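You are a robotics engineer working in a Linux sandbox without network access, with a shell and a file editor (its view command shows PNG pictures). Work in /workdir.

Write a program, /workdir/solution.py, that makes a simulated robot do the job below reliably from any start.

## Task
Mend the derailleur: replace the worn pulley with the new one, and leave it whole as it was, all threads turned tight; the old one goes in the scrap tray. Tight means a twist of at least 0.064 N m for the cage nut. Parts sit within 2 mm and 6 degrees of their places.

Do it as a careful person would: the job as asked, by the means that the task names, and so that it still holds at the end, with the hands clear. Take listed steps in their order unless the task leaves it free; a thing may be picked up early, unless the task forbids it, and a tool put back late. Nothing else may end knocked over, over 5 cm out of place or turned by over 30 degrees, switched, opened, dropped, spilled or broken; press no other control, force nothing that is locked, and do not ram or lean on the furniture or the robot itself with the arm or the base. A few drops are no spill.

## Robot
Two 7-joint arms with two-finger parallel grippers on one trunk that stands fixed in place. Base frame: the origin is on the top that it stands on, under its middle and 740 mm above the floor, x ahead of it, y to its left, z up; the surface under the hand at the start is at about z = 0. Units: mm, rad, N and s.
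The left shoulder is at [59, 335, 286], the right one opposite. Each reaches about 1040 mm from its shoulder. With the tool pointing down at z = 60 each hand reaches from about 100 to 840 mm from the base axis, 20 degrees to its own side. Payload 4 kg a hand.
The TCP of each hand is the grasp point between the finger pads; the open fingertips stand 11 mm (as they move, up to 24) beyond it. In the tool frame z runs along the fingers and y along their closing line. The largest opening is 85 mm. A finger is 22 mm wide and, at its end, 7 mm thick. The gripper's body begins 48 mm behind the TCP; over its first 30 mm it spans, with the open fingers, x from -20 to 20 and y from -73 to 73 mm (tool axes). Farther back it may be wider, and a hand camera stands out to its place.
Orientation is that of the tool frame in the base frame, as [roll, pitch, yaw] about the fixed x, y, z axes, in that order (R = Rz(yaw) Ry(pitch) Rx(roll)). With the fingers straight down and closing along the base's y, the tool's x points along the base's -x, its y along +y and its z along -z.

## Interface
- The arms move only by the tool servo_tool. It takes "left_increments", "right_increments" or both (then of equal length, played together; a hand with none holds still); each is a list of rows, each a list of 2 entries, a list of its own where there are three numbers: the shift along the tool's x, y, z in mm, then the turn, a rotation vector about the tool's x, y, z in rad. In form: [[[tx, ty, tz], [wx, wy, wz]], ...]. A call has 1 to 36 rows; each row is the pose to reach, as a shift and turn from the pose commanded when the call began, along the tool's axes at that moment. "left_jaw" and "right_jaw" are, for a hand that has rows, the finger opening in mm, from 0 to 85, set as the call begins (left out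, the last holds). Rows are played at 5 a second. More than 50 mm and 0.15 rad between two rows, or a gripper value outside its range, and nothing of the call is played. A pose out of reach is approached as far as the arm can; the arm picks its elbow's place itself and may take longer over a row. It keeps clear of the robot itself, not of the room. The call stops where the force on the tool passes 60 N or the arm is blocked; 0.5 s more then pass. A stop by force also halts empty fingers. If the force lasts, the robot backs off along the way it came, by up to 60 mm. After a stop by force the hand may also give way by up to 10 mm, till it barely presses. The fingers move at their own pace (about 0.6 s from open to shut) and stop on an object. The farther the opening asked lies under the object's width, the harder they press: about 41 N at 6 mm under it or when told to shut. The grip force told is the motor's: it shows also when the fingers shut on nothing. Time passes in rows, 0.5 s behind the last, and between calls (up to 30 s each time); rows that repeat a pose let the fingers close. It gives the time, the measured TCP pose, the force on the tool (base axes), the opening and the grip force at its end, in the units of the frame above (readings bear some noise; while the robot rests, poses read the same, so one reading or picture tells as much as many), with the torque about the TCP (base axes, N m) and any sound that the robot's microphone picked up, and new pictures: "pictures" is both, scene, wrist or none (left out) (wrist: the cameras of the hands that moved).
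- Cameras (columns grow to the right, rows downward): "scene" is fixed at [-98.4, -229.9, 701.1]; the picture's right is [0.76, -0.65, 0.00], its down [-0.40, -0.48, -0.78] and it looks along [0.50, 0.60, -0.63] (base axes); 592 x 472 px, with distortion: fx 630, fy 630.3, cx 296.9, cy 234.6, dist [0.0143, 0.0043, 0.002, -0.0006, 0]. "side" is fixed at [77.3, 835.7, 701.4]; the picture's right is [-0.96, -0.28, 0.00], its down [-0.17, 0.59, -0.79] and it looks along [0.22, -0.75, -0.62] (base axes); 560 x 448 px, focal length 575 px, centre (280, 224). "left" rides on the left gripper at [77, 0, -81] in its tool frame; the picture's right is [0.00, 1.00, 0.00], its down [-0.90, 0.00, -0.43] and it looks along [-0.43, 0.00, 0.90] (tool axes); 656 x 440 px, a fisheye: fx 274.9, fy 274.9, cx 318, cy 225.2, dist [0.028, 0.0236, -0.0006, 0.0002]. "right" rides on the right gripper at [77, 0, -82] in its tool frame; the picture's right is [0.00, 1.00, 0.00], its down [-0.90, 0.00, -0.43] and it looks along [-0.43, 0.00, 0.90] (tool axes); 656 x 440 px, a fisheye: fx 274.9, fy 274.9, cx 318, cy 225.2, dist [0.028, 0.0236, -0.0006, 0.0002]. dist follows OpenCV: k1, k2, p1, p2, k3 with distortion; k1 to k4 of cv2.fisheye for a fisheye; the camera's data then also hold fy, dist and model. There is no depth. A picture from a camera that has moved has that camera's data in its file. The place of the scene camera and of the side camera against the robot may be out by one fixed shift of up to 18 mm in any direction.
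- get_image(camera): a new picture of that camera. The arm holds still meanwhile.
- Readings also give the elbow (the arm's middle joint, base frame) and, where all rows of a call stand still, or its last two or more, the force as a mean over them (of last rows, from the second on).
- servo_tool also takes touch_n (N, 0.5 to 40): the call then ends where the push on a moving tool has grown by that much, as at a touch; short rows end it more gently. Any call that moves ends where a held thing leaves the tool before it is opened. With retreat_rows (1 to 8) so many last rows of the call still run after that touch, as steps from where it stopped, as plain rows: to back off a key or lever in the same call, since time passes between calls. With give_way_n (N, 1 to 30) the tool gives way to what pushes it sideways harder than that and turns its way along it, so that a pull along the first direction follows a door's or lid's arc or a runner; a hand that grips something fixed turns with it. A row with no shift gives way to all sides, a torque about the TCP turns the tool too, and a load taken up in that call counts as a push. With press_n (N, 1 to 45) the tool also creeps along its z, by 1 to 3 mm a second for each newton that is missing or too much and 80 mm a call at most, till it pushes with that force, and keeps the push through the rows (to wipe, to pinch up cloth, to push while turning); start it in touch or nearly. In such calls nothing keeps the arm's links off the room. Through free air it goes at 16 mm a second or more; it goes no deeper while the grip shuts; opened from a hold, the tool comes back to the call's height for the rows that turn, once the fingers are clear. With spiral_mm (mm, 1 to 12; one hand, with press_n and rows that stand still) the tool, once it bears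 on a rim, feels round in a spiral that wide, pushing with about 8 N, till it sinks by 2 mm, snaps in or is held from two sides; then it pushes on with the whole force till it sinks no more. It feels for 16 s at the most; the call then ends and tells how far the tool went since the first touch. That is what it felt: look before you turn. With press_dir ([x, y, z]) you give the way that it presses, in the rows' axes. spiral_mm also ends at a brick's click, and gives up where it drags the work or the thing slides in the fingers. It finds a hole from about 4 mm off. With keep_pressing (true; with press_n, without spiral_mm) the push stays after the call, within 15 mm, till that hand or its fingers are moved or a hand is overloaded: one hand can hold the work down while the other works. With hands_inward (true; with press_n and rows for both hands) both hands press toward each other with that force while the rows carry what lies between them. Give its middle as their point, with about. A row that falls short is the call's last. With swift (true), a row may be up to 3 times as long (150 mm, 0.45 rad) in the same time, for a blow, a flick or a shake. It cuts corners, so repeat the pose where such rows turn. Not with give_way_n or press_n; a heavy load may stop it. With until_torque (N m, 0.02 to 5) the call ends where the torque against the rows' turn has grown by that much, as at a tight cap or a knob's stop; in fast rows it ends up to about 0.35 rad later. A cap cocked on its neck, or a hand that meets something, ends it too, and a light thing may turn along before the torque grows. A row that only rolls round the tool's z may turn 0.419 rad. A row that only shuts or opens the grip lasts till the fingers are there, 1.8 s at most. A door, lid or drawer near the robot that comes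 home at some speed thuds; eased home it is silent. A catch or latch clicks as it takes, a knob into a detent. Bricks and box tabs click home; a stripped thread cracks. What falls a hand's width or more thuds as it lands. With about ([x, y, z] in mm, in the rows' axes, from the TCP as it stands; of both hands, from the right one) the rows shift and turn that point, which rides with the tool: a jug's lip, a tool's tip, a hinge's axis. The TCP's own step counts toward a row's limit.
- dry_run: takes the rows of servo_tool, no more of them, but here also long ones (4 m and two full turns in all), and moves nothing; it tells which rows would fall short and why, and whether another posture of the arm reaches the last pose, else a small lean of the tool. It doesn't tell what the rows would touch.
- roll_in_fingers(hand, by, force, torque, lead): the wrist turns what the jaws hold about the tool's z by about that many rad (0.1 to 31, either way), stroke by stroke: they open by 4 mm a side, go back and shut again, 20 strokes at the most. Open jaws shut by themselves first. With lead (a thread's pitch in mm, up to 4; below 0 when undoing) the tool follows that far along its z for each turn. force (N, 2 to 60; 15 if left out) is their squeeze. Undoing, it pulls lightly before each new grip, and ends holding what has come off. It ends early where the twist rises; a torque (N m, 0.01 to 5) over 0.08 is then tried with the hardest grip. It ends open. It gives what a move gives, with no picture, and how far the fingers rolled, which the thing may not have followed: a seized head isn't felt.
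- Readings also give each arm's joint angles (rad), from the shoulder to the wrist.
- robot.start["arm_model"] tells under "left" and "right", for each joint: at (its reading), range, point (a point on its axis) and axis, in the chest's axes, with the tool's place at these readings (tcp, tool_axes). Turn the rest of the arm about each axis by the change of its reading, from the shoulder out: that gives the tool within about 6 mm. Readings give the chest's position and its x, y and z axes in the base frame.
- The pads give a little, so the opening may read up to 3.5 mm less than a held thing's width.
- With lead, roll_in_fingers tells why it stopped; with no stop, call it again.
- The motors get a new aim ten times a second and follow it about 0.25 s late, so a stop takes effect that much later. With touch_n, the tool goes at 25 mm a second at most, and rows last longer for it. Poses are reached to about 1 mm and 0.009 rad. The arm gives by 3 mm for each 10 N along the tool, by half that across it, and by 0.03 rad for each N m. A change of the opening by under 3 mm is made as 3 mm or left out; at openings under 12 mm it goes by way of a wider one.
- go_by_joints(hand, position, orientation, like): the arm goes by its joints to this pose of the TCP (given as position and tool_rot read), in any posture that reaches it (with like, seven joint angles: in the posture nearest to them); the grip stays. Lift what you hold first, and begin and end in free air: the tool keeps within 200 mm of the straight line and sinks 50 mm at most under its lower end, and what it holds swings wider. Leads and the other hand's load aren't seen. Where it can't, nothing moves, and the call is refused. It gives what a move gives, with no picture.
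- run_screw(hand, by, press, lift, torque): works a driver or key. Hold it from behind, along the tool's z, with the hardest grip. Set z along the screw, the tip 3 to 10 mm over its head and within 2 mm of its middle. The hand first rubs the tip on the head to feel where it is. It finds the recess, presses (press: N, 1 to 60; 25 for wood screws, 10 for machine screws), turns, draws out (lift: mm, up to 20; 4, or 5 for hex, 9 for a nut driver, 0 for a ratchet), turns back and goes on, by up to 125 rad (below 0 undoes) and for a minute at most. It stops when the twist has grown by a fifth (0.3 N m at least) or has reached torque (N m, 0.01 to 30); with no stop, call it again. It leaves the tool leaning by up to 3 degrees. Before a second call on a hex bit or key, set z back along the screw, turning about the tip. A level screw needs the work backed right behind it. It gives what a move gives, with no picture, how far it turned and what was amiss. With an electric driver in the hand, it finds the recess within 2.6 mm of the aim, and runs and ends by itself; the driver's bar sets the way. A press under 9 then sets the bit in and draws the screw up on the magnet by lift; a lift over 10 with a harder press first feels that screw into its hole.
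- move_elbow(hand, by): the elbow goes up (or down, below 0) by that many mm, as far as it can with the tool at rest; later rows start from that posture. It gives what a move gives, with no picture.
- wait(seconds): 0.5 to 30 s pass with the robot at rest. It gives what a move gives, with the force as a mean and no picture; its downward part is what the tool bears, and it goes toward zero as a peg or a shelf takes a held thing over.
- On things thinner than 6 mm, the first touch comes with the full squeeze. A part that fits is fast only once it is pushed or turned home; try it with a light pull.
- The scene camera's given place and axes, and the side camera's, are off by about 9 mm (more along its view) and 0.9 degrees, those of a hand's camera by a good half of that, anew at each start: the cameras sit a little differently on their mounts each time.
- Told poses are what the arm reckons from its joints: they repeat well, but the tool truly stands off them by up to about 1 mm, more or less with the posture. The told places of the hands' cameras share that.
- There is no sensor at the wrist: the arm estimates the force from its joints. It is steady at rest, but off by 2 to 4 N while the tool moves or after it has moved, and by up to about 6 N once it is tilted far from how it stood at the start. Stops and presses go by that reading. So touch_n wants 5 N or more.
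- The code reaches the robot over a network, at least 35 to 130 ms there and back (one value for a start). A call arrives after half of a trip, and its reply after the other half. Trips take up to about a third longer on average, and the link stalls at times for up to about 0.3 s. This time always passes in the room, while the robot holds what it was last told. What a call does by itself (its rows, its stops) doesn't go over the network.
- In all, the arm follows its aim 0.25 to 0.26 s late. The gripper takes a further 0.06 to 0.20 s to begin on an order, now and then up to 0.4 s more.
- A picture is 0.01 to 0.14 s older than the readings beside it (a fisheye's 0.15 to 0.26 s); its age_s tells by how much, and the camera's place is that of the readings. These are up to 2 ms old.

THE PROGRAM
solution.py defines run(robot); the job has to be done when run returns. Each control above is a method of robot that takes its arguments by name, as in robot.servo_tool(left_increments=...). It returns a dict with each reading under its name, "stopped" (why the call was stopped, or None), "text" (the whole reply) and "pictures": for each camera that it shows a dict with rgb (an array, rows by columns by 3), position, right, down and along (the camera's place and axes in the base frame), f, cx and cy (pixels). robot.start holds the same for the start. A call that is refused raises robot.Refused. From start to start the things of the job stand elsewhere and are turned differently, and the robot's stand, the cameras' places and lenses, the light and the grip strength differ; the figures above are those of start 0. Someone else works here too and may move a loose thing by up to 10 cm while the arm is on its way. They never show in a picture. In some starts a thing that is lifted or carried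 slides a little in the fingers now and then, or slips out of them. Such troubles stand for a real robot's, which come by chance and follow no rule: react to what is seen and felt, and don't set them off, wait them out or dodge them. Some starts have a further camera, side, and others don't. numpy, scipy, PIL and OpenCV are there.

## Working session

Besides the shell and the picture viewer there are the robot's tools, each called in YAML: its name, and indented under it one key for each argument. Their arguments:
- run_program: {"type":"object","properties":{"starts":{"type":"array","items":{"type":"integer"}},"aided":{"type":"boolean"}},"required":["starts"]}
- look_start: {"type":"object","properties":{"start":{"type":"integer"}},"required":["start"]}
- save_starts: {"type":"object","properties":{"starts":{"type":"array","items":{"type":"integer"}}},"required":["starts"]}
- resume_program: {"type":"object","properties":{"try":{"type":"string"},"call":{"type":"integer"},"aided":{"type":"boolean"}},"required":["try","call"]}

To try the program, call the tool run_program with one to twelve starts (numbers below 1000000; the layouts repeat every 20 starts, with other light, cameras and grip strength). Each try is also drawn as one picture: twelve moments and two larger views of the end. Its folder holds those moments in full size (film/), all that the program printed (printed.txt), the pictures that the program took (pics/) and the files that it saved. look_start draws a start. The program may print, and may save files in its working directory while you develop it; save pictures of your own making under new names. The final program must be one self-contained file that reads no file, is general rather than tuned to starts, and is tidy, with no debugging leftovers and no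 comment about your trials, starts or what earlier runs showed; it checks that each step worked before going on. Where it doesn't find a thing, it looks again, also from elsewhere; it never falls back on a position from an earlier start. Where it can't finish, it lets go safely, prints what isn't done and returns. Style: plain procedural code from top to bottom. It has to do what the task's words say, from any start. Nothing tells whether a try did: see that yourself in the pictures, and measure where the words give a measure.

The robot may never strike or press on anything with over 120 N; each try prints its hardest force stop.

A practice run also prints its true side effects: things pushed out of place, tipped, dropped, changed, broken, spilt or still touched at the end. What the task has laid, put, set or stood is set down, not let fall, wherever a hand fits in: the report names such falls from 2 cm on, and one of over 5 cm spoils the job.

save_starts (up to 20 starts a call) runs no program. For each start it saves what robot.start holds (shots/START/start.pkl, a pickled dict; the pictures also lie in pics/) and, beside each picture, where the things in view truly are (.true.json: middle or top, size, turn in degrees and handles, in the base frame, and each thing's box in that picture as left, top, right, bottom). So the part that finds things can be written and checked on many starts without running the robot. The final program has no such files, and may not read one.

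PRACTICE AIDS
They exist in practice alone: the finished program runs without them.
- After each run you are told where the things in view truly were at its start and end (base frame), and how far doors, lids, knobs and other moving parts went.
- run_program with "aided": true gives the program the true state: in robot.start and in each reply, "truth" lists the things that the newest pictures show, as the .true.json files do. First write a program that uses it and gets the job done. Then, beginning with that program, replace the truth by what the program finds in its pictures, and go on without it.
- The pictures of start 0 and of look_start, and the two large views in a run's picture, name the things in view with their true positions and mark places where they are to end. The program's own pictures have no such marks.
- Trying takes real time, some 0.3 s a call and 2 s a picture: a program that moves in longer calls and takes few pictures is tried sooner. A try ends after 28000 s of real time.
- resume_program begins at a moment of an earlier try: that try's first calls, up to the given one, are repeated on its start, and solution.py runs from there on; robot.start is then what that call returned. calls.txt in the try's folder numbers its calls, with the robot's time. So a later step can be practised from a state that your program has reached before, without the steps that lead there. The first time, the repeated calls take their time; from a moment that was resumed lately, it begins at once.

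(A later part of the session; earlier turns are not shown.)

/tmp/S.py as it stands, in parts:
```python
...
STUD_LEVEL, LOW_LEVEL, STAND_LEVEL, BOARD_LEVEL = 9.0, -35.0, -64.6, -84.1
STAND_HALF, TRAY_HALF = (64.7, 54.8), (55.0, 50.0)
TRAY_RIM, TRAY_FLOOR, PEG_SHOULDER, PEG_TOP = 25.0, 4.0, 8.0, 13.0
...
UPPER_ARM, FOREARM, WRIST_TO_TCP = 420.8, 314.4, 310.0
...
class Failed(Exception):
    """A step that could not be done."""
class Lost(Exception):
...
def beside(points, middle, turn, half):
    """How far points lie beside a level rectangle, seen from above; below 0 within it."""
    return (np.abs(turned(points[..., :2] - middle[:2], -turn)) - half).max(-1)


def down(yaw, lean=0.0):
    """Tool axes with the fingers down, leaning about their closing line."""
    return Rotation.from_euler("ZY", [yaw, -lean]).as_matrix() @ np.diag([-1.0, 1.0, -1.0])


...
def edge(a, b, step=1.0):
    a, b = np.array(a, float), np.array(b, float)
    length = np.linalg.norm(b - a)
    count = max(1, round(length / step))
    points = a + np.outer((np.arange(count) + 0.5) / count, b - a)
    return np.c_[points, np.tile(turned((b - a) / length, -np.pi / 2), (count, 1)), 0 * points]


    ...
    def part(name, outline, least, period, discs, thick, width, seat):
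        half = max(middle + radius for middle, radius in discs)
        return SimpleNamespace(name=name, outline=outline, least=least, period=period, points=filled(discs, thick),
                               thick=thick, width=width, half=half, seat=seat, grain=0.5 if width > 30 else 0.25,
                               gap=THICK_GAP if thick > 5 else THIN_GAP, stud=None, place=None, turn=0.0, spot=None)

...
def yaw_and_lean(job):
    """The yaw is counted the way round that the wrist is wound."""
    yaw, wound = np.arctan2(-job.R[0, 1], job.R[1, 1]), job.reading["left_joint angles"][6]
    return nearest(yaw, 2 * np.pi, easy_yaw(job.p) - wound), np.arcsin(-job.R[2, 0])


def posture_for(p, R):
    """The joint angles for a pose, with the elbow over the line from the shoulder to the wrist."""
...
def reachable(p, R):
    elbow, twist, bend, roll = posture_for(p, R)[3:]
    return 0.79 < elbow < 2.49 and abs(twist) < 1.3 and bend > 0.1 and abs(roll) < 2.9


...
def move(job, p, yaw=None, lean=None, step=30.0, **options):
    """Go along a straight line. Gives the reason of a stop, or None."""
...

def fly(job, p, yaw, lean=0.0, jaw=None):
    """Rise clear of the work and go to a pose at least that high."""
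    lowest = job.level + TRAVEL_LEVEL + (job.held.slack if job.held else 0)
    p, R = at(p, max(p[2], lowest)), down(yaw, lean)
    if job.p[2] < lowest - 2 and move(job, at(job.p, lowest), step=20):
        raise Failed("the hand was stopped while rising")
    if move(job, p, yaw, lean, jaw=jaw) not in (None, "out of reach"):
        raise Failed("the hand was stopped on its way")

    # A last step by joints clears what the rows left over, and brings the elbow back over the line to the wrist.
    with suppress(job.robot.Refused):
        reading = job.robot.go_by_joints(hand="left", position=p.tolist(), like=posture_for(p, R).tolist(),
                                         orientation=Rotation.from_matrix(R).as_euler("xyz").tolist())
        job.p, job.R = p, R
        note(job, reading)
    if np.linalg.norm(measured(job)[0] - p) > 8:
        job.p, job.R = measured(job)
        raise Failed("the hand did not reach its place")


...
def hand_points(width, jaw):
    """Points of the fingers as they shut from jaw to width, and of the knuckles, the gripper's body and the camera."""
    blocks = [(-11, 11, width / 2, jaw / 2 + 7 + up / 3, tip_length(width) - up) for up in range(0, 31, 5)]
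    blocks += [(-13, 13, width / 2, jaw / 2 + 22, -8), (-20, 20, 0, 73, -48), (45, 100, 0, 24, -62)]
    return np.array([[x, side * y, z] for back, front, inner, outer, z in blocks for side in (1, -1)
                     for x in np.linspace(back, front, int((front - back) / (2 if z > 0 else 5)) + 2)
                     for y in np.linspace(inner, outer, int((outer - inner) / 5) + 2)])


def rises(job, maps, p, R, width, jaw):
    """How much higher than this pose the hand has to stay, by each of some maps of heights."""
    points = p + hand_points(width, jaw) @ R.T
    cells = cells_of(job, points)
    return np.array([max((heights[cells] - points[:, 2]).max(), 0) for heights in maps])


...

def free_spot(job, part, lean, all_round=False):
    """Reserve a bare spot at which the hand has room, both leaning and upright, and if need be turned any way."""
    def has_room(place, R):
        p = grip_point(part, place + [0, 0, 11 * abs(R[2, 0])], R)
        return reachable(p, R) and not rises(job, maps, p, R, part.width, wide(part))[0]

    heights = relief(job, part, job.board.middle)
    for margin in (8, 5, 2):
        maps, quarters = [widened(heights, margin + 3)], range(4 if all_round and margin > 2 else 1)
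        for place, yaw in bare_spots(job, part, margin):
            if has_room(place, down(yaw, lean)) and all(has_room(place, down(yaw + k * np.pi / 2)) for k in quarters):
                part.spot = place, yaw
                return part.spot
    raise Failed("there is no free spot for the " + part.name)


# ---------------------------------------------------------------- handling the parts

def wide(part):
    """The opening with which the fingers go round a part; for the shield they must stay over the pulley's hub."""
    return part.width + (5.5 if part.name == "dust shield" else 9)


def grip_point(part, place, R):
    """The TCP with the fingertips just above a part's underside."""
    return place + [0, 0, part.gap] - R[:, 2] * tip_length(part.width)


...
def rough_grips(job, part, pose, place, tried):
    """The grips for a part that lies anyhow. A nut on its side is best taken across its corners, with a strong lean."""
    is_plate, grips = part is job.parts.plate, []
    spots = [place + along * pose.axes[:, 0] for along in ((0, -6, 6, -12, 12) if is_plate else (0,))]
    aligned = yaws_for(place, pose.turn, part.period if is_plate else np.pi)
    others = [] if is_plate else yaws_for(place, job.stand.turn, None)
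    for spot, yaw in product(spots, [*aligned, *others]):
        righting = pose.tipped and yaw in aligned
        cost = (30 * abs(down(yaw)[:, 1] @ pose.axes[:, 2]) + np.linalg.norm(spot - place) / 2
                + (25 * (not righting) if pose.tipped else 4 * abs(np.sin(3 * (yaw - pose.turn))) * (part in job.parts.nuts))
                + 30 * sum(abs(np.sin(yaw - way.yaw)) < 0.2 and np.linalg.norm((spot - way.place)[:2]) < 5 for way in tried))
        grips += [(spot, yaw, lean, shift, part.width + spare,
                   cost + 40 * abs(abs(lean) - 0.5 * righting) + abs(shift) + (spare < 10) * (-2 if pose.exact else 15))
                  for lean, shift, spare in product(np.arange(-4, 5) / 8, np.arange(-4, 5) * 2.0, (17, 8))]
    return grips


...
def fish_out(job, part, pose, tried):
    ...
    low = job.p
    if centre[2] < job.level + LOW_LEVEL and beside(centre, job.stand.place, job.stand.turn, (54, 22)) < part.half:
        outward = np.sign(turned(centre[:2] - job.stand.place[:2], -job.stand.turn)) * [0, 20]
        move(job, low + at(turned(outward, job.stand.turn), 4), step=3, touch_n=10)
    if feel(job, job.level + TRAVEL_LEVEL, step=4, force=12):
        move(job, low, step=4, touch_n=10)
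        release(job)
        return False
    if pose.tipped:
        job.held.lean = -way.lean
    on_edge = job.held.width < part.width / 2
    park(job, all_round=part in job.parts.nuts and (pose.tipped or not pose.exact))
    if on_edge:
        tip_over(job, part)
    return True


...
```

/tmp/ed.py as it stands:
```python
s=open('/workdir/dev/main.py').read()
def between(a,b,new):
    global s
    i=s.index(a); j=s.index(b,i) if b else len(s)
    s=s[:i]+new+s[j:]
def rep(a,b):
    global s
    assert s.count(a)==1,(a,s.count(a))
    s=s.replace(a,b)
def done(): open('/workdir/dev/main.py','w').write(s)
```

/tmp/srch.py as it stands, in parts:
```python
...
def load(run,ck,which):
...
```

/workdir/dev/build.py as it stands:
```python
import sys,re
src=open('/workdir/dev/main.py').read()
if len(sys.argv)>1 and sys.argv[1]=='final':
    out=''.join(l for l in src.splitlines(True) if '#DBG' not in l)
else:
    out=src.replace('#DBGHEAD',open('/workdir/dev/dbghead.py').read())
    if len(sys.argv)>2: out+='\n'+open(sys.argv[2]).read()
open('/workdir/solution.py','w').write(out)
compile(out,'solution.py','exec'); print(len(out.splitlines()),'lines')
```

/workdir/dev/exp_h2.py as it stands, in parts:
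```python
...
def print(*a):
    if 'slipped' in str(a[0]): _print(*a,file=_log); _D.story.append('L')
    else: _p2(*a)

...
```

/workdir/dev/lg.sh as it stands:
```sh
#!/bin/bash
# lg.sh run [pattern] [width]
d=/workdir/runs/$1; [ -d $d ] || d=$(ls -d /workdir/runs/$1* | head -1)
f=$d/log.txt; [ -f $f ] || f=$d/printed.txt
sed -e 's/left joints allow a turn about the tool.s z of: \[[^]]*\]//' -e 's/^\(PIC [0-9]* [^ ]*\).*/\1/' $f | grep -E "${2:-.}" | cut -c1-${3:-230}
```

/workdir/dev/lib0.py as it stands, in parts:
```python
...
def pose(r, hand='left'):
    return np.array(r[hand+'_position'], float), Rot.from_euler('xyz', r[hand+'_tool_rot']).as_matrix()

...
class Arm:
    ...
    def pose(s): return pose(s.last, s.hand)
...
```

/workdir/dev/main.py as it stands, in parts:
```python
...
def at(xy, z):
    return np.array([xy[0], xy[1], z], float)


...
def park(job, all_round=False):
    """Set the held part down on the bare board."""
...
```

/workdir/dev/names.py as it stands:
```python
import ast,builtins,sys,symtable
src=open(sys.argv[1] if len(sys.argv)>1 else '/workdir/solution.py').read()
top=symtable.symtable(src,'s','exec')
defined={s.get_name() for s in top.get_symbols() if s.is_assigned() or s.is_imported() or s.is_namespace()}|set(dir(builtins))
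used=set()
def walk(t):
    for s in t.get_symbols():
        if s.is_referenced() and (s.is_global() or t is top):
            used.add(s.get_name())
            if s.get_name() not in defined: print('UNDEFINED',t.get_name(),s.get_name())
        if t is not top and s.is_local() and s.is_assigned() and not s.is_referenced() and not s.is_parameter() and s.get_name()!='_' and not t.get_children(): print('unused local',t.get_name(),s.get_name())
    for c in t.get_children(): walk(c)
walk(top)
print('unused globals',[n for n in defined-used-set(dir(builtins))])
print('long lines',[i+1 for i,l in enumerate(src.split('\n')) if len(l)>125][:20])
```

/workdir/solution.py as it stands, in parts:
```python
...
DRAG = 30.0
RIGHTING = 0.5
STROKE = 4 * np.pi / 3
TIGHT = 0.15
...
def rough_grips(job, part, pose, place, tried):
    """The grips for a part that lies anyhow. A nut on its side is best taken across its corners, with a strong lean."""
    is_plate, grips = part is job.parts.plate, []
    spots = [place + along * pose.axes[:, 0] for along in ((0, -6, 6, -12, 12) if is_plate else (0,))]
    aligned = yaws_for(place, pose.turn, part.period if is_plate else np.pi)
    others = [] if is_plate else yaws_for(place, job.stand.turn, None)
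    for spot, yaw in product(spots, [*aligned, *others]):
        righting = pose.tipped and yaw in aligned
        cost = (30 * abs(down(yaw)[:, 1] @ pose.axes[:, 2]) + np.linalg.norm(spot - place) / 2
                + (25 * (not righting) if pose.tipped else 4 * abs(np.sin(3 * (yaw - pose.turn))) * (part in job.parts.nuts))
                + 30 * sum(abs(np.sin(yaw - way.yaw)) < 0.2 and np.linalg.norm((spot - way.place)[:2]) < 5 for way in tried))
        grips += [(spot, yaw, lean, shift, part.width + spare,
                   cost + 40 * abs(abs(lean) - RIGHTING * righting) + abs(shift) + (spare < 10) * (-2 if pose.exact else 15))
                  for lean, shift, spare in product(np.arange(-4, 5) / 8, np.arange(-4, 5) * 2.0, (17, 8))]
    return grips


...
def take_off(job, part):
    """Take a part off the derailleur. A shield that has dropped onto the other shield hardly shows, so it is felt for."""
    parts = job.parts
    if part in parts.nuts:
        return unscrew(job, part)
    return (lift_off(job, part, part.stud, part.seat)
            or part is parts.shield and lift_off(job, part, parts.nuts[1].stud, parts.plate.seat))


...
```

```bash
cd /workdir && for r in 224 221 233 220; do echo == $r; dev/lg.sh 026_start$r 'calibrated' 40 | tail -1; dev/lg.sh 026_start$r 'lift_off/(grip/shut_on|descend|land)' 140 | tail -7; done
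```

```text
== 224
## calibrated 94.06364791498325 [  0.745
  2512.1 rt3222 handle/handle/take_off/lift_off/grip/shut_on/set_jaw p[363.7  16.4 116.9] e[ 0.4 -0.9  3.1] F[2.2, 0.7, 6.3] Tz0.24 w4.8/26.
  2594.3 rt3297 handle/handle/take_off/lift_off/land/feel/move p[363.7  81.1 113.1] e[-0.1  0.3 -0.3] F[0.5, 0.5, 1.6] Tz0.04 w28.4/0.0 J 
  2596.5 rt3304 handle/handle/take_off/lift_off/land/feel/move p[363.9  80.9 109.3] e[0.1 0.1 9.9] F[1.6, -0.2, 2.5] Tz-0.01 w28.4/0.1 J  | 
  2598.1 rt3317 handle/handle/take_off/lift_off/grip/shut_on/set_jaw p[364.2  80.5 110.1] e[ 0.3 -0.4  0.8] F[2.8, 0.4, 2.9] Tz0.1 w8.0/27.6
  2607.8 rt3333 handle/handle/take_off/lift_off/descend/feel/move p[363.4  17.2 117. ] e[ 0.2  0.3 -0.8] F[0.6, 0.7, 2.1] Tz0.16 w28.4/0.0 J
  2609.3 rt3334 handle/handle/take_off/lift_off/descend/feel/move p[363.2  17.1 113.9] e[0.  0.2 0.1] F[2.6, 0.0, 2.8] Tz0.17 w28.4/0.1 J 
  2610.5 rt3340 handle/handle/take_off/lift_off/grip/shut_on/set_jaw p[363.7  16.6 117. ] e[ 0.5 -0.3  3.2] F[1.5, 1.2, 7.6] Tz0.15 w4.8/25.
== 221
## calibrated 94.06364791498325 [  1.708
  2056.2 rt2399 handle/handle/take_off/lift_off/grip/shut_on/set_jaw p[364.4  16.3 117.1] e[ 0.3 -0.9  3.3] F[0.1, 0.0, 6.1] Tz0.13 w4.8/34.
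  2142.9 rt2488 handle/handle/take_off/lift_off/land/feel/move p[364.1  80.6 113.5] e[ 0.1 -0.5  0.1] F[2.0, 0.6, 2.0] Tz0.4 w28.8/0.0 J 
  2145.3 rt2498 handle/handle/take_off/lift_off/land/feel/move p[364.3  80.5 109.1] e[ 0.3 -0.6  9.7] F[1.5, 0.5, 3.7] Tz0.28 w28.8/0.0 J  |
  2146.5 rt2508 handle/handle/take_off/lift_off/grip/shut_on/set_jaw p[364.4  80.1 110.3] e[ 0.1 -0.4  1.2] F[1.3, 0.0, 5.8] Tz0.1 w8.0/37.5
  2156.5 rt2524 handle/handle/take_off/lift_off/descend/feel/move p[364.6  17.2 117.7] e[ 0.6  0.2 -0.1] F[1.3, 0.9, 2.7] Tz0.19 w28.5/0.0 J
  2158.0 rt2525 handle/handle/take_off/lift_off/descend/feel/move p[364.2  16.5 113.6] e[ 0.2 -0.5 -0.2] F[1.1, 0.7, 2.4] Tz0.13 w28.5/0.0 J
  2159.0 rt2530 handle/handle/take_off/lift_off/grip/shut_on/set_jaw p[364.1  16.6 113.5] e[ 0.1 -0.4 -0.3] F[1.1, 0.5, 2.2] Tz0.13 w22.8/36
== 233
## calibrated 93.86364791498325 [  4.048
  487.8 rt848 handle/handle/take_off/lift_off/grip/shut_on/set_jaw p[365.1 279.8 109.9] e[0.1 0.2 0.9] F[-1.1, 0.3, 2.5] Tz-0.08 w22.8/29.0 
  1493.9 rt1900 handle/handle/take_off/lift_off/land/feel/move p[364.6 279.4 113.4] e[-0.1 -0.1  0.2] F[-0.6, 0.6, 0.9] Tz0.03 w28.8/0.0 J 
  1496.3 rt1906 handle/handle/take_off/lift_off/land/feel/move p[365.2 279.7 109. ] e[0.5 0.2 9.8] F[-1.3, -0.3, 1.5] Tz-0.06 w29.3/0.0 J  |
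  1497.6 rt1913 handle/handle/take_off/lift_off/grip/shut_on/set_jaw p[364.8 279.5 110.2] e[-0.4 -0.2  1.2] F[-3.0, 0.7, 3.6] Tz-0.09 w7.9/3
  1507.7 rt1924 handle/handle/take_off/lift_off/descend/feel/move p[364.4 215.5 117.2] e[-0.1 -0.2 -0.4] F[0.6, -0.9, 1.8] Tz-0.06 w28.3/0.0
  1509.3 rt1925 handle/handle/take_off/lift_off/descend/feel/move p[364.3 215.3 113.2] e[-0.2 -0.4 -0.4] F[-1.3, 0.5, 0.6] Tz-0.05 w28.3/0.0
  1510.5 rt1930 handle/handle/take_off/lift_off/grip/shut_on/set_jaw p[364.3 215.3 113.2] e[-0.2 -0.4 -0.4] F[-0.9, 0.7, 1.0] Tz-0.07 w23.5/
== 220
## calibrated 94.06364791498325 [ -0.954
  1592.0 rt2035 handle/handle/take_off/lift_off/grip/shut_on/set_jaw p[316.3 259.7 119.6] e[-0.1 -0.6  5.8] F[-1.7, 0.5, 4.3] Tz0.07 w4.8/35
  1680.3 rt2134 handle/handle/take_off/lift_off/land/feel/move p[319.  323.9 113.7] e[ 0.3 -0.   0.3] F[-0.6, -1.4, 0.8] Tz0.2 w28.8/0.0 J 
  1682.5 rt2141 handle/handle/take_off/lift_off/land/feel/move p[318.6 323.8 109.4] e[-0.1 -0.1 10. ] F[-0.3, -0.5, 2.4] Tz0.37 w28.8/0.2 J 
  1684.2 rt2154 handle/handle/take_off/lift_off/grip/shut_on/set_jaw p[318.9 323.8 110.5] e[0.3 0.  1.1] F[0.6, -0.6, 4.6] Tz0.17 w8.0/37.6 
  1694.5 rt2173 handle/handle/take_off/lift_off/descend/feel/move p[316.4 260.4 118.2] e[-0.2  0.1  0.4] F[0.4, 0.7, 1.3] Tz0.26 w28.4/0.1 J
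  1696.1 rt2174 handle/handle/take_off/lift_off/descend/feel/move p[316.7 260.2 113.5] e[ 0.1 -0.1 -0.3] F[0.1, 0.9, 1.3] Tz0.2 w28.4/0.0 J 
  1697.2 rt2182 handle/handle/take_off/lift_off/grip/shut_on/set_jaw p[316.7 260.2 113.9] e[ 0.1 -0.1  0.1] F[0.4, 0.2, 1.1] Tz0.23 w23.6/37
```

```bash
cd /workdir && cat > /tmp/nr.py <<'EOF'
import glob,re
for f in sorted(glob.glob('runs/02[2-6]_*/log.txt')):
    L=open(f).read().splitlines(); ev=None; choice=None; out=[]
    for l in L:
        if l.startswith('## grip choice (a'):
            n=[float(x) for x in re.findall(r'-?\d+\.?\d*(?:e-?\d+)?',l.replace('float64',''))]; choice=n
        elif l.startswith('## gripped') and 'nut' in l: w=float(l.split()[-1]); g=choice; off=re.findall(r'-?\d+\.\d*',l)[:3]
        elif l.startswith('## park') and 'nut' in l: pk=[float(x) for x in re.findall(r'-?\d+\.\d*(?:e-?\d+)?',l)]
        elif l.startswith('## attempt') and 'nut' in l:
            if ev and 'take' in l: out.append(ev+' -> '+l.split()[-1]); ev=None
            if 'fish True' in l and not 11.3<w<12.7: ev='at(%d,%d) yaw%.1f lean%.2f cost%.0f w%.1f offx%s park(%d,%d) %.1f'%(g[0],g[1],g[3],g[4],g[6],w,off[0],pk[0],pk[1],pk[3])
    last=None
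    for o in out:
        key=re.sub(r'offx.*park|\) [-\d.]+ ->|at\(\d+,\d+\)|cost\d+','',o)
        if key!=last: print(f[5:17],o)
        last=key
EOF
python3 /tmp/nr.py
```

```text
022_start142 at(314,306) yaw-4.2 lean-0.12 cost13 w14.0 offx-0.21 park(391,388) 0.9 -> False
022_start142 at(391,390) yaw-4.7 lean-0.12 cost13 w13.6 offx-0.21 park(391,388) 1.1 -> False
022_start143 at(315,337) yaw-1.6 lean0.00 cost15 w16.0 offx-8.27 park(358,446) 0.4 -> False
022_start144 at(366,50) yaw-1.6 lean0.00 cost-1 w16.0 offx0.24 park(333,192) 3.4 -> False
022_start146 at(320,240) yaw-6.0 lean-0.12 cost13 w13.6 offx0.09 park(336,452) 1.2 -> False
022_start149 at(336,416) yaw-3.7 lean0.00 cost25 w9.2 offx-2.78 park(436,395) 0.2 -> False
022_start149 at(434,393) yaw-3.1 lean-0.38 cost11 w13.6 offx-8.8 park(436,395) 6.4 -> False
022_start149 at(435,395) yaw-4.7 lean-0.38 cost11 w14.0 offx-8.62 park(436,395) 5.4 -> False
022_start151 at(348,485) yaw-1.6 lean0.00 cost3 w13.2 offx-1.69 park(358,500) 0.3 -> False
022_start154 at(268,30) yaw-5.5 lean0.25 cost24 w14.0 offx8.23 park(335,202) 3.5 -> False
022_start154 at(335,205) yaw-5.4 lean-0.38 cost11 w14.0 offx-8.22 park(335,202) 5.5 -> False
022_start154 at(288,118) yaw-6.3 lean0.00 cost10 w13.5 offx-7.8 park(279,138) -0.2 -> False
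025_start201 at(117,88) yaw-6.3 lean0.00 cost39 w14.1 offx7.98 park(280,138) 0.2 -> False
025_start201 at(280,143) yaw-4.8 lean-0.12 cost13 w14.1 offx0.08 park(280,138) 1.2 -> False
025_start201 at(280,141) yaw-4.7 lean-0.12 cost13 w13.7 offx-0.07 park(280,138) 1.5 -> False
025_start201 at(280,140) yaw-4.7 lean-0.12 cost13 w14.1 offx0.09 park(280,138) 1.3 -> False
025_start201 at(280,141) yaw-4.7 lean-0.12 cost13 w13.7 offx0.32 park(280,138) 1.1 -> False
025_start206 at(398,417) yaw-4.1 lean-0.38 cost18 w13.6 offx-8.19 park(272,120) 6.1 -> False
025_start206 at(270,120) yaw-6.1 lean-0.38 cost11 w13.6 offx-8.5 park(448,188) 6.0 -> False
025_start206 at(447,190) yaw-5.0 lean-0.12 cost13 w14.0 offx0.34 park(268,124) 1.3 -> False
025_start206 at(268,127) yaw-2.9 lean0.00 cost0 w9.2 offx-0.72 park(444,212) 0.3 -> False
025_start206 at(441,210) yaw-3.1 lean-0.12 cost13 w13.6 offx-0.16 park(268,124) 1.5 -> False
025_start206 at(267,123) yaw-1.6 lean-0.38 cost11 w13.6 offx-9.16 park(444,188) 6.4 -> False
025_start211 at(293,540) yaw-5.0 lean-0.38 cost19 w13.5 offx-8.02 park(286,548) 6.0 -> False
025_start211 at(287,547) yaw-4.5 lean-0.38 cost11 w13.5 offx-8.29 park(286,548) 5.1 -> False
026_start220 at(264,374) yaw-0.8 lean-0.25 cost50 w13.6 offx-9.76 park(294,441) 0.6 -> False
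026_start221 at(162,40) yaw-3.4 lean0.00 cost50 w9.2 offx-8.91 park(232,54) -0.1 -> False
026_start221 at(234,53) yaw-4.7 lean0.38 cost11 w13.5 offx8.67 park(232,54) 5.5 -> False
026_start221 at(391,138) yaw-1.6 lean0.00 cost2 w13.5 offx0.67 park(380,138) 0.3 -> False
026_start221 at(184,49) yaw-3.1 lean-0.25 cost24 w14.0 offx-8.33 park(392,198) 3.3 -> False
026_start223 at(343,474) yaw-2.9 lean0.00 cost33 w9.2 offx-4.39 park(338,497) 0.5 -> False
026_start223 at(343,498) yaw-3.2 lean0.12 cost19 w14.1 offx-2.11 park(338,497) 1.2 -> False
026_start224 at(153,52) yaw-3.1 lean-0.38 cost24 w14.0 offx-8.63 park(236,54) 5.7 -> False
026_start224 at(316,197) yaw-1.8 lean0.00 cost11 w9.2 offx-0.02 park(236,54) 0.0 -> False
026_start224 at(236,53) yaw-2.6 lean0.00 cost0 w9.2 offx-0.18 park(236,54) 0.1 -> False
026_start224 at(236,53) yaw-3.7 lean0.00 cost0 w13.6 offx0.13 park(236,54) -0.1 -> False
026_start224 at(237,53) yaw-4.2 lean0.00 cost0 w9.2 offx-0.07 park(236,54) -0.2 -> False
026_start224 at(228,45) yaw-3.9 lean0.38 cost11 w13.6 offx9.05 park(236,54) 5.6 -> False
026_start224 at(189,47) yaw-3.1 lean0.00 cost16 w13.6 offx-8.47 park(236,54) 0.2 -> False
026_start224 at(236,52) yaw-3.6 lean0.00 cost0 w9.2 offx-0.01 park(236,54) 0.0 -> False
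026_start224 at(232,54) yaw-3.8 lean-0.12 cost13 w14.0 offx-0.48 park(236,54) 0.9 -> False
026_start226 at(267,488) yaw-0.0 lean0.00 cost10 w13.6 offx8.08 park(341,448) -0.2 -> False
026_start226 at(341,451) yaw-4.7 lean-0.38 cost11 w13.6 offx-8.6 park(341,444) 5.7 -> False
026_start226 at(341,383) yaw-1.6 lean0.00 cost25 w8.7 offx-1.9 park(345,388) -0.1 -> False
026_start226 at(346,392) yaw-1.8 lean0.00 cost25 w9.3 offx-2.15 park(345,388) 0.3 -> False
026_start226 at(346,386) yaw-1.6 lean0.00 cost25 w8.7 offx1.95 park(345,388) 0.2 -> False
026_start230 at(220,555) yaw-1.6 lean0.00 cost1 w13.9 offx-0.24 park(341,488) -0.1 -> False
026_start231 at(347,574) yaw-2.8 lean-0.12 cost21 w14.1 offx-0.74 park(355,496) 1.4 -> False
026_start233 at(321,385) yaw-5.5 lean0.00 cost85 w9.1 offx4. park(392,402) 4.1 -> False
026_start233 at(395,400) yaw-3.2 lean0.12 cost13 w13.7 offx-0.21 park(392,402) 1.3 -> False
```

```bash
cd /workdir && dev/lg.sh 026_start231 '^## (attempt|park|grip choice|gripped|searched|drag|resists)|shut_on|slipped' 170 | sed -e 's/np.float64//g' -e 's/array//g' -e 's/handle\///g' | awk '/attempt 0 second cage nut take False/{f=1} f' | head -36
```

```text
## attempt 0 second cage nut take False
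## searched second cage nut (([275.8, 577.7,  13.9]), ([-0.013,  0.341,  0.94 ]), (0.7002564464520072))
## grip choice (([278.886, 579.464,  34.761]), (-3.41), (0.0), 20.0) 57.0
  1309.5 rt1565 fish_out/grip/shut_on/set_jaw p[279.  579.5  33.9] e[0.5 0.  0.2] F[-1.9, 0.4, 0.6] Tz-0.05 w16.4/24.9 J 
## attempt 1 second cage nut fish False
## searched second cage nut (([275.9, 577.5,  14.1]), ([0.013, 0.339, 0.941]), (0.5085918631692721))
## grip choice (([280.497, 580.385,  34.761]), (-3.15), (0.0), 20.0) 59.0
  1371.7 rt1621 fish_out/grip/shut_on/set_jaw p[280.  581.6  33.4] e[-0.2 -0.2 -0.4] F[-3.4, 0.6, 0.0] Tz-0.04 w16.0/25.1 J 
## grip choice (([276.188, 579.418,  45.333]), (-3.41), (-0.25), 0) 39.50639592594504
## drag [ 11.481 -27.716   0.   ] 1.5666773148687625
## resists 1.124506705791655
## resists -1.302716802613624
## resists -0.8276454169974055
## resists 2.180169049635796
## resists 0.6915498256746974
## attempt 2 second cage nut fish False
## searched second cage nut (([279.8, 569.3,  25.8]), ([-0.192,  0.263,  0.946]), (0.44771303350394553))
## grip choice (([281.728, 568.821,  44.296]), (-3.41), (0.0), 29.0) 5.166737378356748
  1458.0 rt1711 fish_out/grip/shut_on/set_jaw p[281.4 569.3  47.2] e[-0.3  0.5 -0.1] F[-1.2, 2.5, -1.0] Tz0.05 w0.0/20.2 J 
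## attempt 3 second cage nut fish False
## searched second cage nut (([277.1, 574.2,  12.1]), ([-0.278,  0.209,  0.938]), (0.2500611780829206))
## searched second cage nut (([472.9, 567.1,   7.2]), ([ 0.204, -0.099,  0.974]), (0.8889606267207995))
## grip choice (([461.978, 567.128,  24.525]), (-3.15), (-0.125), 29.0) 38.9098213265271
  1519.8 rt1772 fish_out/grip/shut_on/set_jaw p[461.5 567.4  26. ] e[-0.1 -0.2 -0.1] F[-0.7, 1.9, -1.0] Tz-0.01 w0.0/20.0 J 
## attempt 4 second cage nut fish False
## searched second cage nut (([278.9, 568.8,  25.6]), ([0.503, 0.176, 0.846]), (0.2377040138938093))
## searched second cage nut (([473.4, 551.8,   5.9]), ([ 0.349, -0.044,  0.936]), (0.8355878954679278))
## grip choice (([462.553, 551.886,  24.079]), (-3.15), (-0.125), 29.0) 50.44171543408699
  1587.5 rt1836 fish_out/grip/shut_on/set_jaw p[461.9 551.7  25.8] e[-0.7 -0.7 -0.3] F[0.6, 1.6, -2.1] Tz0.09 w0.0/19.8 J 
## attempt 5 second cage nut fish False
## searched second cage nut (([277.5, 574. ,  12. ]), ([-0.195,  0.181,  0.964]), (0.23236672119547264))
## searched second cage nut (([473.3, 532.1,   7.1]), ([ 0.277, -0.044,  0.96 ]), (0.809021821297888))
## grip choice (([462.393, 532.168,  24.421]), (-3.15), (-0.125), 29.0) 46.28214566655696
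  1659.5 rt1899 fish_out/grip/shut_on/set_jaw p[462.3 532.7  25.8] e[-0.1  0.2 -0.2] F[0.9, 2.2, 1.2] Tz0.03 w0.0/20.3 J 
## attempt 6 second cage nut fish False
## searched second cage nut (([279.9, 569.2,  25.7]), ([-0.272,  0.358,  0.893]), (0.21462660025849645))
```

```bash
cd /workdir && cat > /tmp/e3.py <<'EOF'
exec(open('/tmp/ed.py').read())
old=open('/workdir/dev/main_v7.py').read()
mark='# ---------------------------------------------------------------- handling the parts'
between('def free_spot(', mark, old[old.index('def free_spot('):old.index(mark)])
rep('RIGHTING = 0.5\n','RIGHTING_LEAN = -0.9\n')
rep('cost + 40 * abs(abs(lean) - RIGHTING * righting) + abs(shift) + (spare','cost + 40 * abs(lean) + abs(shift - 6 * righting) + (spare')
rep('A nut on its side is best taken across its corners, with a strong lean."""','A nut on its side is best taken across its corners, at the pads\' edge."""')
rep('''    if pose.tipped:
        job.held.lean = -way.lean
    on_edge = job.held.width < part.width / 2
    park(job, all_round=part in job.parts.nuts and (pose.tipped or not pose.exact))
''','''    is_nut, on_edge = part in job.parts.nuts, job.held.width < part.width / 2
    if is_nut and job.held.width > part.width + 1 and job.held.offset[0] < 3:
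        # A nut that is held across its corners lay on its side. Set down with a strong lean, it comes to stand.
        job.held.lean = RIGHTING_LEAN
    park(job, all_round=is_nut)
''')
rep('''and of the knuckles, the gripper's body and the camera."""''','''and of the knuckles, the body, the camera and the wrist."""''')
rep('''    return np.array([[x, side * y, z] for back, front, inner, outer, z in blocks for side in (1, -1)
                     for x in np.linspace(back, front, int((front - back) / (2 if z > 0 else 5)) + 2)
                     for y in np.linspace(inner, outer, int((outer - inner) / 5) + 2)])
''','''    blocks += [(-45, 45, 0, 45, z) for z in range(-80, -330, -40)]
    return np.array([[x, side * y, z] for back, front, inner, outer, z in blocks for side in (1, -1)
                     for step in [2 if z > 0 else 5 if z > -70 else 20]
                     for x in np.linspace(back, front, int((front - back) / step) + 2)
                     for y in np.linspace(inner, outer, int((outer - inner) / max(step, 5)) + 2)])
''')
rep('''def fly(job, p, yaw, lean=0.0, jaw=None):
    """Rise clear of the work and go to a pose at least that high."""
''','''def legs_to(job, p, yaw, lean):
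    """The legs of the way to a pose. Where the straight way is out of reach, the hand turns upright over the stand."""
    between = np.linspace([*job.p, *yaw_and_lean(job)], [*p, yaw, lean], 8)[1:-1]
    if not job.stand or all(reachable(pose[:3], down(*pose[3:])) for pose in between):
        return [(p, yaw, lean)]
    over = at(job.stand.place, p[2])
    return [(over, None, 0.0), (over, yaw, 0.0), (p, yaw, lean)]


def fly(job, p, yaw, lean=0.0, jaw=None):
    """Rise clear of the work and go to a pose at least that high."""
''')
rep('''    if move(job, p, yaw, lean, jaw=jaw) not in (None, "out of reach"):
        raise Failed("the hand was stopped on its way")
''','''    for leg in legs_to(job, p, yaw, lean):
        if move(job, *leg, jaw=jaw) not in (None, "out of reach"):
            raise Failed("the hand was stopped on its way")
''')
rep('parts.nuts[1].stud, parts.plate.seat))','parts.nuts[1].stud, STRAY_SHIELD_LEVEL))')
rep('STAND_HALF, TRAY_HALF =','STRAY_SHIELD_LEVEL = -5.4\nSTAND_HALF, TRAY_HALF =')
done()
EOF
python3 /tmp/e3.py && python3 dev/build.py final && python3 dev/names.py | tail -1 && cp solution.py /tmp/S.py
cat > /tmp/fs.py <<'EOF'
import sys,glob,pickle,time; sys.path.insert(0,'/tmp')
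from S import *
np.set_printoptions(precision=2,suppress=True)
for d in sorted(glob.glob('/workdir/runs/025_*'))+sorted(glob.glob('/workdir/runs/026_*')):
    try:
        first=SimpleNamespace(**pickle.load(open(d+'/ck_park_first_cage_nut.pkl','rb')))
        job=SimpleNamespace(**pickle.load(open(d+'/ck_put_on_dust_shield.pkl','rb')))
    except FileNotFoundError: continue
    out=[]
    for j in (first,job):
        j.surveys=[SimpleNamespace(bare=first.board.bare)]
        t=time.time()
        try:
            place,yaw=free_spot(j,j.parts.nuts[0],RIGHTING_LEAN,True); R=down(yaw,RIGHTING_LEAN); p=grip_point(j.parts.nuts[0],place,R)
            out.append('%s yaw %.1f wrist%s J%s up:%d %.0fs'%((place-j.stand.place)[:2].round(),yaw,(p-310*R[:,2]-at(j.stand.place,0)).round(),posture_for(p,R)[3:],reachable(at(p,152),R),time.time()-t))
        except Failed as e: out.append('NONE %.0fs'%(time.time()-t))
    print(d[-3:],first.stand.place[:2].round(),' | '.join(out))
EOF
python3 /tmp/fs.py
```

```text
1413 lines
long lines []
200 [314. 300.] [ 24. 160.] yaw -0.8 wrist[209. -25. 218.] J[ 1.77  0.54  1.2  -2.91] up:1 2s | [68. 84.] yaw -4.7 wrist[ 67. 345. 218.] J[ 1.84 -0.67  1.13  2.9 ] up:1 2s
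202 [315. 300.] [ 24. 160.] yaw -0.8 wrist[208. -26. 219.] J[ 1.77  0.54  1.2  -2.9 ] up:1 2s | [ 44. 188.] yaw -0.8 wrist[227.   2. 219.] J[ 1.71  0.58  1.23 -2.86] up:1 2s
203 [316. 351.] [76. 88.] yaw -4.7 wrist[ 75. 349. 218.] J[ 1.67 -0.59  1.25  2.83] up:1 1s | [83. 84.] yaw -4.7 wrist[ 82. 346. 218.] J[ 1.67 -0.61  1.25  2.82] up:1 1s
204 [364.  50.] [ -92. -184.] yaw -6.3 wrist[ 169. -185.  219.] J[ 0.85 -0.59  1.69  2.52] up:1 1s | [-22. 148.] yaw -5.5 wrist[164. 332. 219.] J[ 1.77 -0.56  1.2   2.89] up:1 1s
206 [364. 301.] [ 88. -88.] yaw -1.6 wrist[  89. -349.  218.] J[ 1.45  0.61  1.36 -2.72] up:1 1s | [ 93. -87.] yaw -1.6 wrist[  94. -349.  218.] J[ 1.44  0.61  1.37 -2.71] up:1 1s
209 [365. 300.] [-88. 156.] yaw -1.6 wrist[ -88. -105.  219.] J[2.45 1.24 0.77 2.79] up:0 1s | [ 20. 161.] yaw -0.8 wrist[204. -25. 219.] J[ 1.6   0.53  1.31 -2.83] up:1 2s
210 [364. 400.] [76. 88.] yaw -4.7 wrist[ 77. 349. 218.] J[ 1.4  -0.57  1.41  2.73] up:1 1s | [76. 90.] yaw -4.7 wrist[ 76. 351. 218.] J[ 1.4  -0.57  1.41  2.73] up:1 1s
211 [315. 401.] [72. 96.] yaw -4.7 wrist[ 73. 357. 219.] J[ 1.51 -0.51  1.37  2.81] up:1 1s | [88. 84.] yaw -4.7 wrist[ 88. 345. 219.] J[ 1.51 -0.54  1.36  2.79] up:1 1s
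213 [365. 250.] [ -96. -180.] yaw -6.3 wrist[ 165. -180.  219.] J[ 1.49 -0.4   1.41  2.87] up:1 1s | [ 32. 152.] yaw -0.8 wrist[216. -33. 219.] J[ 1.51  0.44  1.39 -2.85] up:1 2s
220 [315. 297.] [ 24. 156.] yaw -0.8 wrist[210. -27. 219.] J[ 1.76  0.52  1.22 -2.91] up:1 2s | [78. 83.] yaw -4.7 wrist[ 85. 344. 219.] J[ 1.8  -0.68  1.15  2.87] up:1 2s
221 [365.  51.] [ -88. -180.] yaw -6.3 wrist[ 173. -180.  219.] J[ 0.85 -0.58  1.69  2.52] up:1 1s | [ -87. -179.] yaw -6.3 wrist[ 174. -180.  219.] J[ 0.85 -0.58  1.69  2.52] up:1 1s
223 [314. 350.] [72. 96.] yaw -4.7 wrist[ 73. 357. 218.] J[ 1.67 -0.57  1.26  2.84] up:1 1s | [72. 96.] yaw -4.7 wrist[ 72. 358. 218.] J[ 1.67 -0.57  1.26  2.84] up:1 1s
224 [365.  50.] [-20. 148.] yaw -5.5 wrist[165. 332. 219.] J[ 1.75 -0.56  1.21  2.89] up:1 1s | [ -91. -179.] yaw -6.3 wrist[ 170. -181.  219.] J[ 0.86 -0.58  1.69  2.52] up:1 1s
233 [365. 250.] [ -92. -180.] yaw -6.3 wrist[ 169. -180.  218.] J[ 1.48 -0.4   1.42  2.87] up:1 1s | [ -96. -178.] yaw -6.3 wrist[ 165. -179.  218.] J[ 1.49 -0.4   1.41  2.87] up:1 1s
```

```bash
cd /workdir && cat > /tmp/e4.py <<'EOF'
exec(open('/tmp/ed.py').read())
rep('''    blocks += [(-45, 45, 0, 45, z) for z in range(-80, -330, -40)]
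''','''    blocks += [(-half, half, 0, half, 100 - 4 * half) for half in range(45, 106, 10)]
''')
done()
EOF
python3 /tmp/e4.py && python3 dev/build.py final && cp solution.py /tmp/S.py && python3 /tmp/fs.py; python3 - <<'EOF'
import json,glob
seen={}
for f in glob.glob('/workdir/shots/*/pics/*.true.json'):
    T=json.load(open(f)); T=T if isinstance(T,list) else T.get('things',T)
    for t in T:
        seen.setdefault(t['name'],t.get('size'))
print(seen)
EOF
```

```text
1413 lines
200 [314. 300.] [ 52. 100.] yaw -4.7 wrist[ 52. 361. 218.] J[ 1.84 -0.63  1.14  2.91] up:1 2s | [68. 84.] yaw -4.7 wrist[ 67. 345. 218.] J[ 1.84 -0.67  1.13  2.9 ] up:1 2s
202 [315. 300.] [52. 96.] yaw -4.7 wrist[ 53. 357. 219.] J[ 1.85 -0.64  1.14  2.91] up:1 2s | [72. 84.] yaw -4.7 wrist[ 73. 345. 219.] J[ 1.83 -0.67  1.14  2.88] up:1 2s
203 [316. 351.] [76. 88.] yaw -4.7 wrist[ 75. 349. 218.] J[ 1.67 -0.59  1.25  2.83] up:1 1s | [83. 84.] yaw -4.7 wrist[ 82. 346. 218.] J[ 1.67 -0.61  1.25  2.82] up:1 1s
204 [364.  50.] [ -92. -184.] yaw -6.3 wrist[ 169. -185.  219.] J[ 0.85 -0.59  1.69  2.52] up:1 1s | [98. 80.] yaw -4.7 wrist[ 99. 342. 219.] J[ 1.98 -1.28  0.94  2.9 ] up:1 1s
206 [364. 301.] [ 88. -88.] yaw -1.6 wrist[  89. -349.  218.] J[ 1.45  0.61  1.36 -2.72] up:1 1s | [ 93. -87.] yaw -1.6 wrist[  94. -349.  218.] J[ 1.44  0.61  1.37 -2.71] up:1 1s
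209 [365. 300.] [40. 92.] yaw -4.7 wrist[ 40. 353. 219.] J[ 1.76 -0.67  1.18  2.85] up:1 2s | [76. 81.] yaw -4.7 wrist[ 77. 342. 219.] J[ 1.69 -0.71  1.2   2.79] up:1 2s
210 [364. 400.] [76. 88.] yaw -4.7 wrist[ 77. 349. 218.] J[ 1.4  -0.57  1.41  2.73] up:1 1s | [76. 90.] yaw -4.7 wrist[ 76. 351. 218.] J[ 1.4  -0.57  1.41  2.73] up:1 1s
211 [315. 401.] [72. 96.] yaw -4.7 wrist[ 73. 357. 219.] J[ 1.51 -0.51  1.37  2.81] up:1 1s | [88. 84.] yaw -4.7 wrist[ 88. 345. 219.] J[ 1.51 -0.54  1.36  2.79] up:1 1s
213 [365. 250.] [ -96. -180.] yaw -6.3 wrist[ 165. -180.  219.] J[ 1.49 -0.4   1.41  2.87] up:1 1s | [100. -20.] yaw -1.6 wrist[  99. -281.  219.] J[ 1.47  0.64  1.34 -2.71] up:1 2s
220 [315. 297.] [ 28. 148.] yaw -4.7 wrist[ 26. 409. 219.] J[ 1.78 -0.54  1.2   2.91] up:1 2s | [78. 83.] yaw -4.7 wrist[ 85. 344. 219.] J[ 1.8  -0.68  1.15  2.87] up:1 2s
221 [365.  51.] [ -88. -180.] yaw -6.3 wrist[ 173. -180.  219.] J[ 0.85 -0.58  1.69  2.52] up:1 1s | [ -87. -179.] yaw -6.3 wrist[ 174. -180.  219.] J[ 0.85 -0.58  1.69  2.52] up:1 1s
223 [314. 350.] [72. 96.] yaw -4.7 wrist[ 73. 357. 218.] J[ 1.67 -0.57  1.26  2.84] up:1 1s | [72. 96.] yaw -4.7 wrist[ 72. 358. 218.] J[ 1.67 -0.57  1.26  2.84] up:1 1s
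224 [365.  50.] [ -92. -180.] yaw -6.3 wrist[ 169. -181.  219.] J[ 0.87 -0.58  1.68  2.52] up:1 1s | [ -91. -179.] yaw -6.3 wrist[ 170. -181.  219.] J[ 0.86 -0.58  1.69  2.52] up:1 1s
233 [365. 250.] [ -92. -180.] yaw -6.3 wrist[ 169. -180.  218.] J[ 1.48 -0.4   1.42  2.87] up:1 1s | [ -96. -178.] yaw -6.3 wrist[ 165. -179.  218.] J[ 1.49 -0.4   1.41  2.87] up:1 1s
{'dust shield': [24.0, 23.0, 3.0], 'pulley': [44.0, 44.0, 8.0], 'outer cage plate': [88.0, 24.0, 4.0], 'cage nut': [14.0, 12.0, 9.0], 'worn pulley': [44.0, 44.0, 8.0], 'scrap tray': [90.0, 100.0], 'pedal cage frame': [72.0, 28.0, 100.0], 'tread block': [22.0, 25.0, 82.0], 'outer end plate': [72.0, 28.0, 3.0], 'black dust cap': [26.0, 26.0, 25.0], 'chrome barrel': [16.0, 16.0, 80.0], 'block board': [180.0, 260.0, 28.0], 'derailleur leaflet': [420.0, 193.0, 265.0], 'derailleur stand': [139.0, 110.0, 94.0], 'brass block nut': [13.0, 11.0, 8.0], 'derailleur board': [440.0, 290.0, 22.0]}
```

```bash
cd /workdir && cat > /tmp/e5.py <<'EOF'
exec(open('/tmp/ed.py').read())
rep('''    blocks += [(-half, half, 0, half, 100 - 4 * half) for half in range(45, 106, 10)]
''','''    blocks += [(-45, 45, 0, 45, z) for z in range(-80, -330, -40)]
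''')
rep('''        return reachable(p, R) and not rises(job, maps, p, R, part.width, wide(part))[0]
''','''        lies_over_others = -R[2, 2] < 0.8 and beside(p - WRIST_TO_TCP * R[:, 2], *job.board.outline) > 45
        return reachable(p, R) and not lies_over_others and not rises(job, maps, p, R, part.width, wide(part))[0]
''')
done()
EOF
python3 /tmp/e5.py && python3 dev/build.py final && cp solution.py /tmp/S.py && python3 /tmp/fs.py; python3 -c "
import pickle,glob
s=pickle.load(open(glob.glob('/workdir/shots/*/start.pkl')[0],'rb'))
m=s['arm_model']['left']; print(m.keys() if isinstance(m,dict) else type(m)); print([j['range'] for j in m['joints']])"
```

```text
1414 lines
200 [314. 300.] [104.  80.] yaw -1.6 wrist[ 104. -181.  218.] J[ 1.94  0.9   1.03 -2.91] up:1 3s | [104.  84.] yaw -1.6 wrist[ 104. -177.  218.] J[ 1.95  0.91  1.03 -2.91] up:1 2s
202 [315. 300.] [104.  80.] yaw -1.6 wrist[ 103. -181.  219.] J[ 1.94  0.9   1.03 -2.91] up:1 2s | [104.  80.] yaw -1.6 wrist[ 102. -182.  219.] J[ 1.94  0.9   1.03 -2.91] up:1 2s
203 [316. 351.] [104.  -4.] yaw -4.7 wrist[103. 257. 218.] J[ 1.83 -0.77  1.12  2.85] up:1 2s | [103.  -4.] yaw -4.7 wrist[102. 258. 218.] J[ 1.83 -0.77  1.12  2.86] up:1 2s
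204 [364.  50.] [ -92. -184.] yaw -6.3 wrist[ 169. -185.  219.] J[ 0.85 -0.59  1.69  2.52] up:1 1s | [-138. -104.] yaw -6.3 wrist[ 123. -105.  219.] J[ 1.33 -0.56  1.45  2.7 ] up:1 2s
206 [364. 301.] [-84. 152.] yaw -1.6 wrist[ -83. -109.  218.] J[2.43 1.21 0.78 2.82] up:0 1s | [-83. 153.] yaw -1.6 wrist[ -82. -109.  218.] J[2.43 1.21 0.78 2.82] up:0 1s
209 [365. 300.] [-88. 156.] yaw -1.6 wrist[ -88. -105.  219.] J[2.45 1.24 0.77 2.79] up:0 1s | [104. -19.] yaw -1.6 wrist[ 103. -280.  219.] J[ 1.59  0.71  1.25 -2.73] up:1 2s
210 [364. 400.] [ -92. -196.] yaw -4.7 wrist[-91.  65. 218.] J[ 2.48 -1.3   0.76 -2.73] up:0 1s | [ -92. -194.] yaw -4.7 wrist[-92.  67. 218.] J[ 2.48 -1.3   0.76 -2.72] up:0 1s
211 [315. 401.] [84. 84.] yaw -4.7 wrist[ 85. 345. 219.] J[ 1.52 -0.54  1.35  2.79] up:1 1s | [88. 84.] yaw -4.7 wrist[ 88. 345. 219.] J[ 1.51 -0.54  1.36  2.79] up:1 1s
213 [365. 250.] [ -96. -180.] yaw -6.3 wrist[ 165. -180.  219.] J[ 1.49 -0.4   1.41  2.87] up:1 1s | [100. -20.] yaw -1.6 wrist[  99. -281.  219.] J[ 1.47  0.64  1.34 -2.71] up:1 2s
220 [315. 297.] [68. 84.] yaw -4.7 wrist[ 66. 345. 219.] J[ 1.85 -0.68  1.12  2.9 ] up:1 2s | [78. 83.] yaw -4.7 wrist[ 85. 344. 219.] J[ 1.8  -0.68  1.15  2.87] up:1 2s
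221 [365.  51.] [ -88. -180.] yaw -6.3 wrist[ 173. -180.  219.] J[ 0.85 -0.58  1.69  2.52] up:1 1s | [ -87. -179.] yaw -6.3 wrist[ 174. -180.  219.] J[ 0.85 -0.58  1.69  2.52] up:1 1s
223 [314. 350.] NONE 3s | NONE 2s
224 [365.  50.] [ -92. -180.] yaw -6.3 wrist[ 169. -181.  219.] J[ 0.87 -0.58  1.68  2.52] up:1 1s | [ -91. -179.] yaw -6.3 wrist[ 170. -181.  219.] J[ 0.86 -0.58  1.69  2.52] up:1 1s
233 [365. 250.] [ -92. -180.] yaw -6.3 wrist[ 169. -180.  218.] J[ 1.48 -0.4   1.42  2.87] up:1 1s | [ -96. -178.] yaw -6.3 wrist[ 165. -179.  218.] J[ 1.49 -0.4   1.41  2.87] up:1 1s
dict_keys(['at', 'range', 'point', 'axis', 'slides', 'tcp', 'tool_axes'])Traceback (most recent call last):
  File "<string>", line 4, in <module>
    m=s['arm_model']['left']; print(m.keys() if isinstance(m,dict) else type(m)); print([j['range'] for j in m['joints']])
                                                                                                             ~^^^^^^^^^^
KeyError: 'joints'
```

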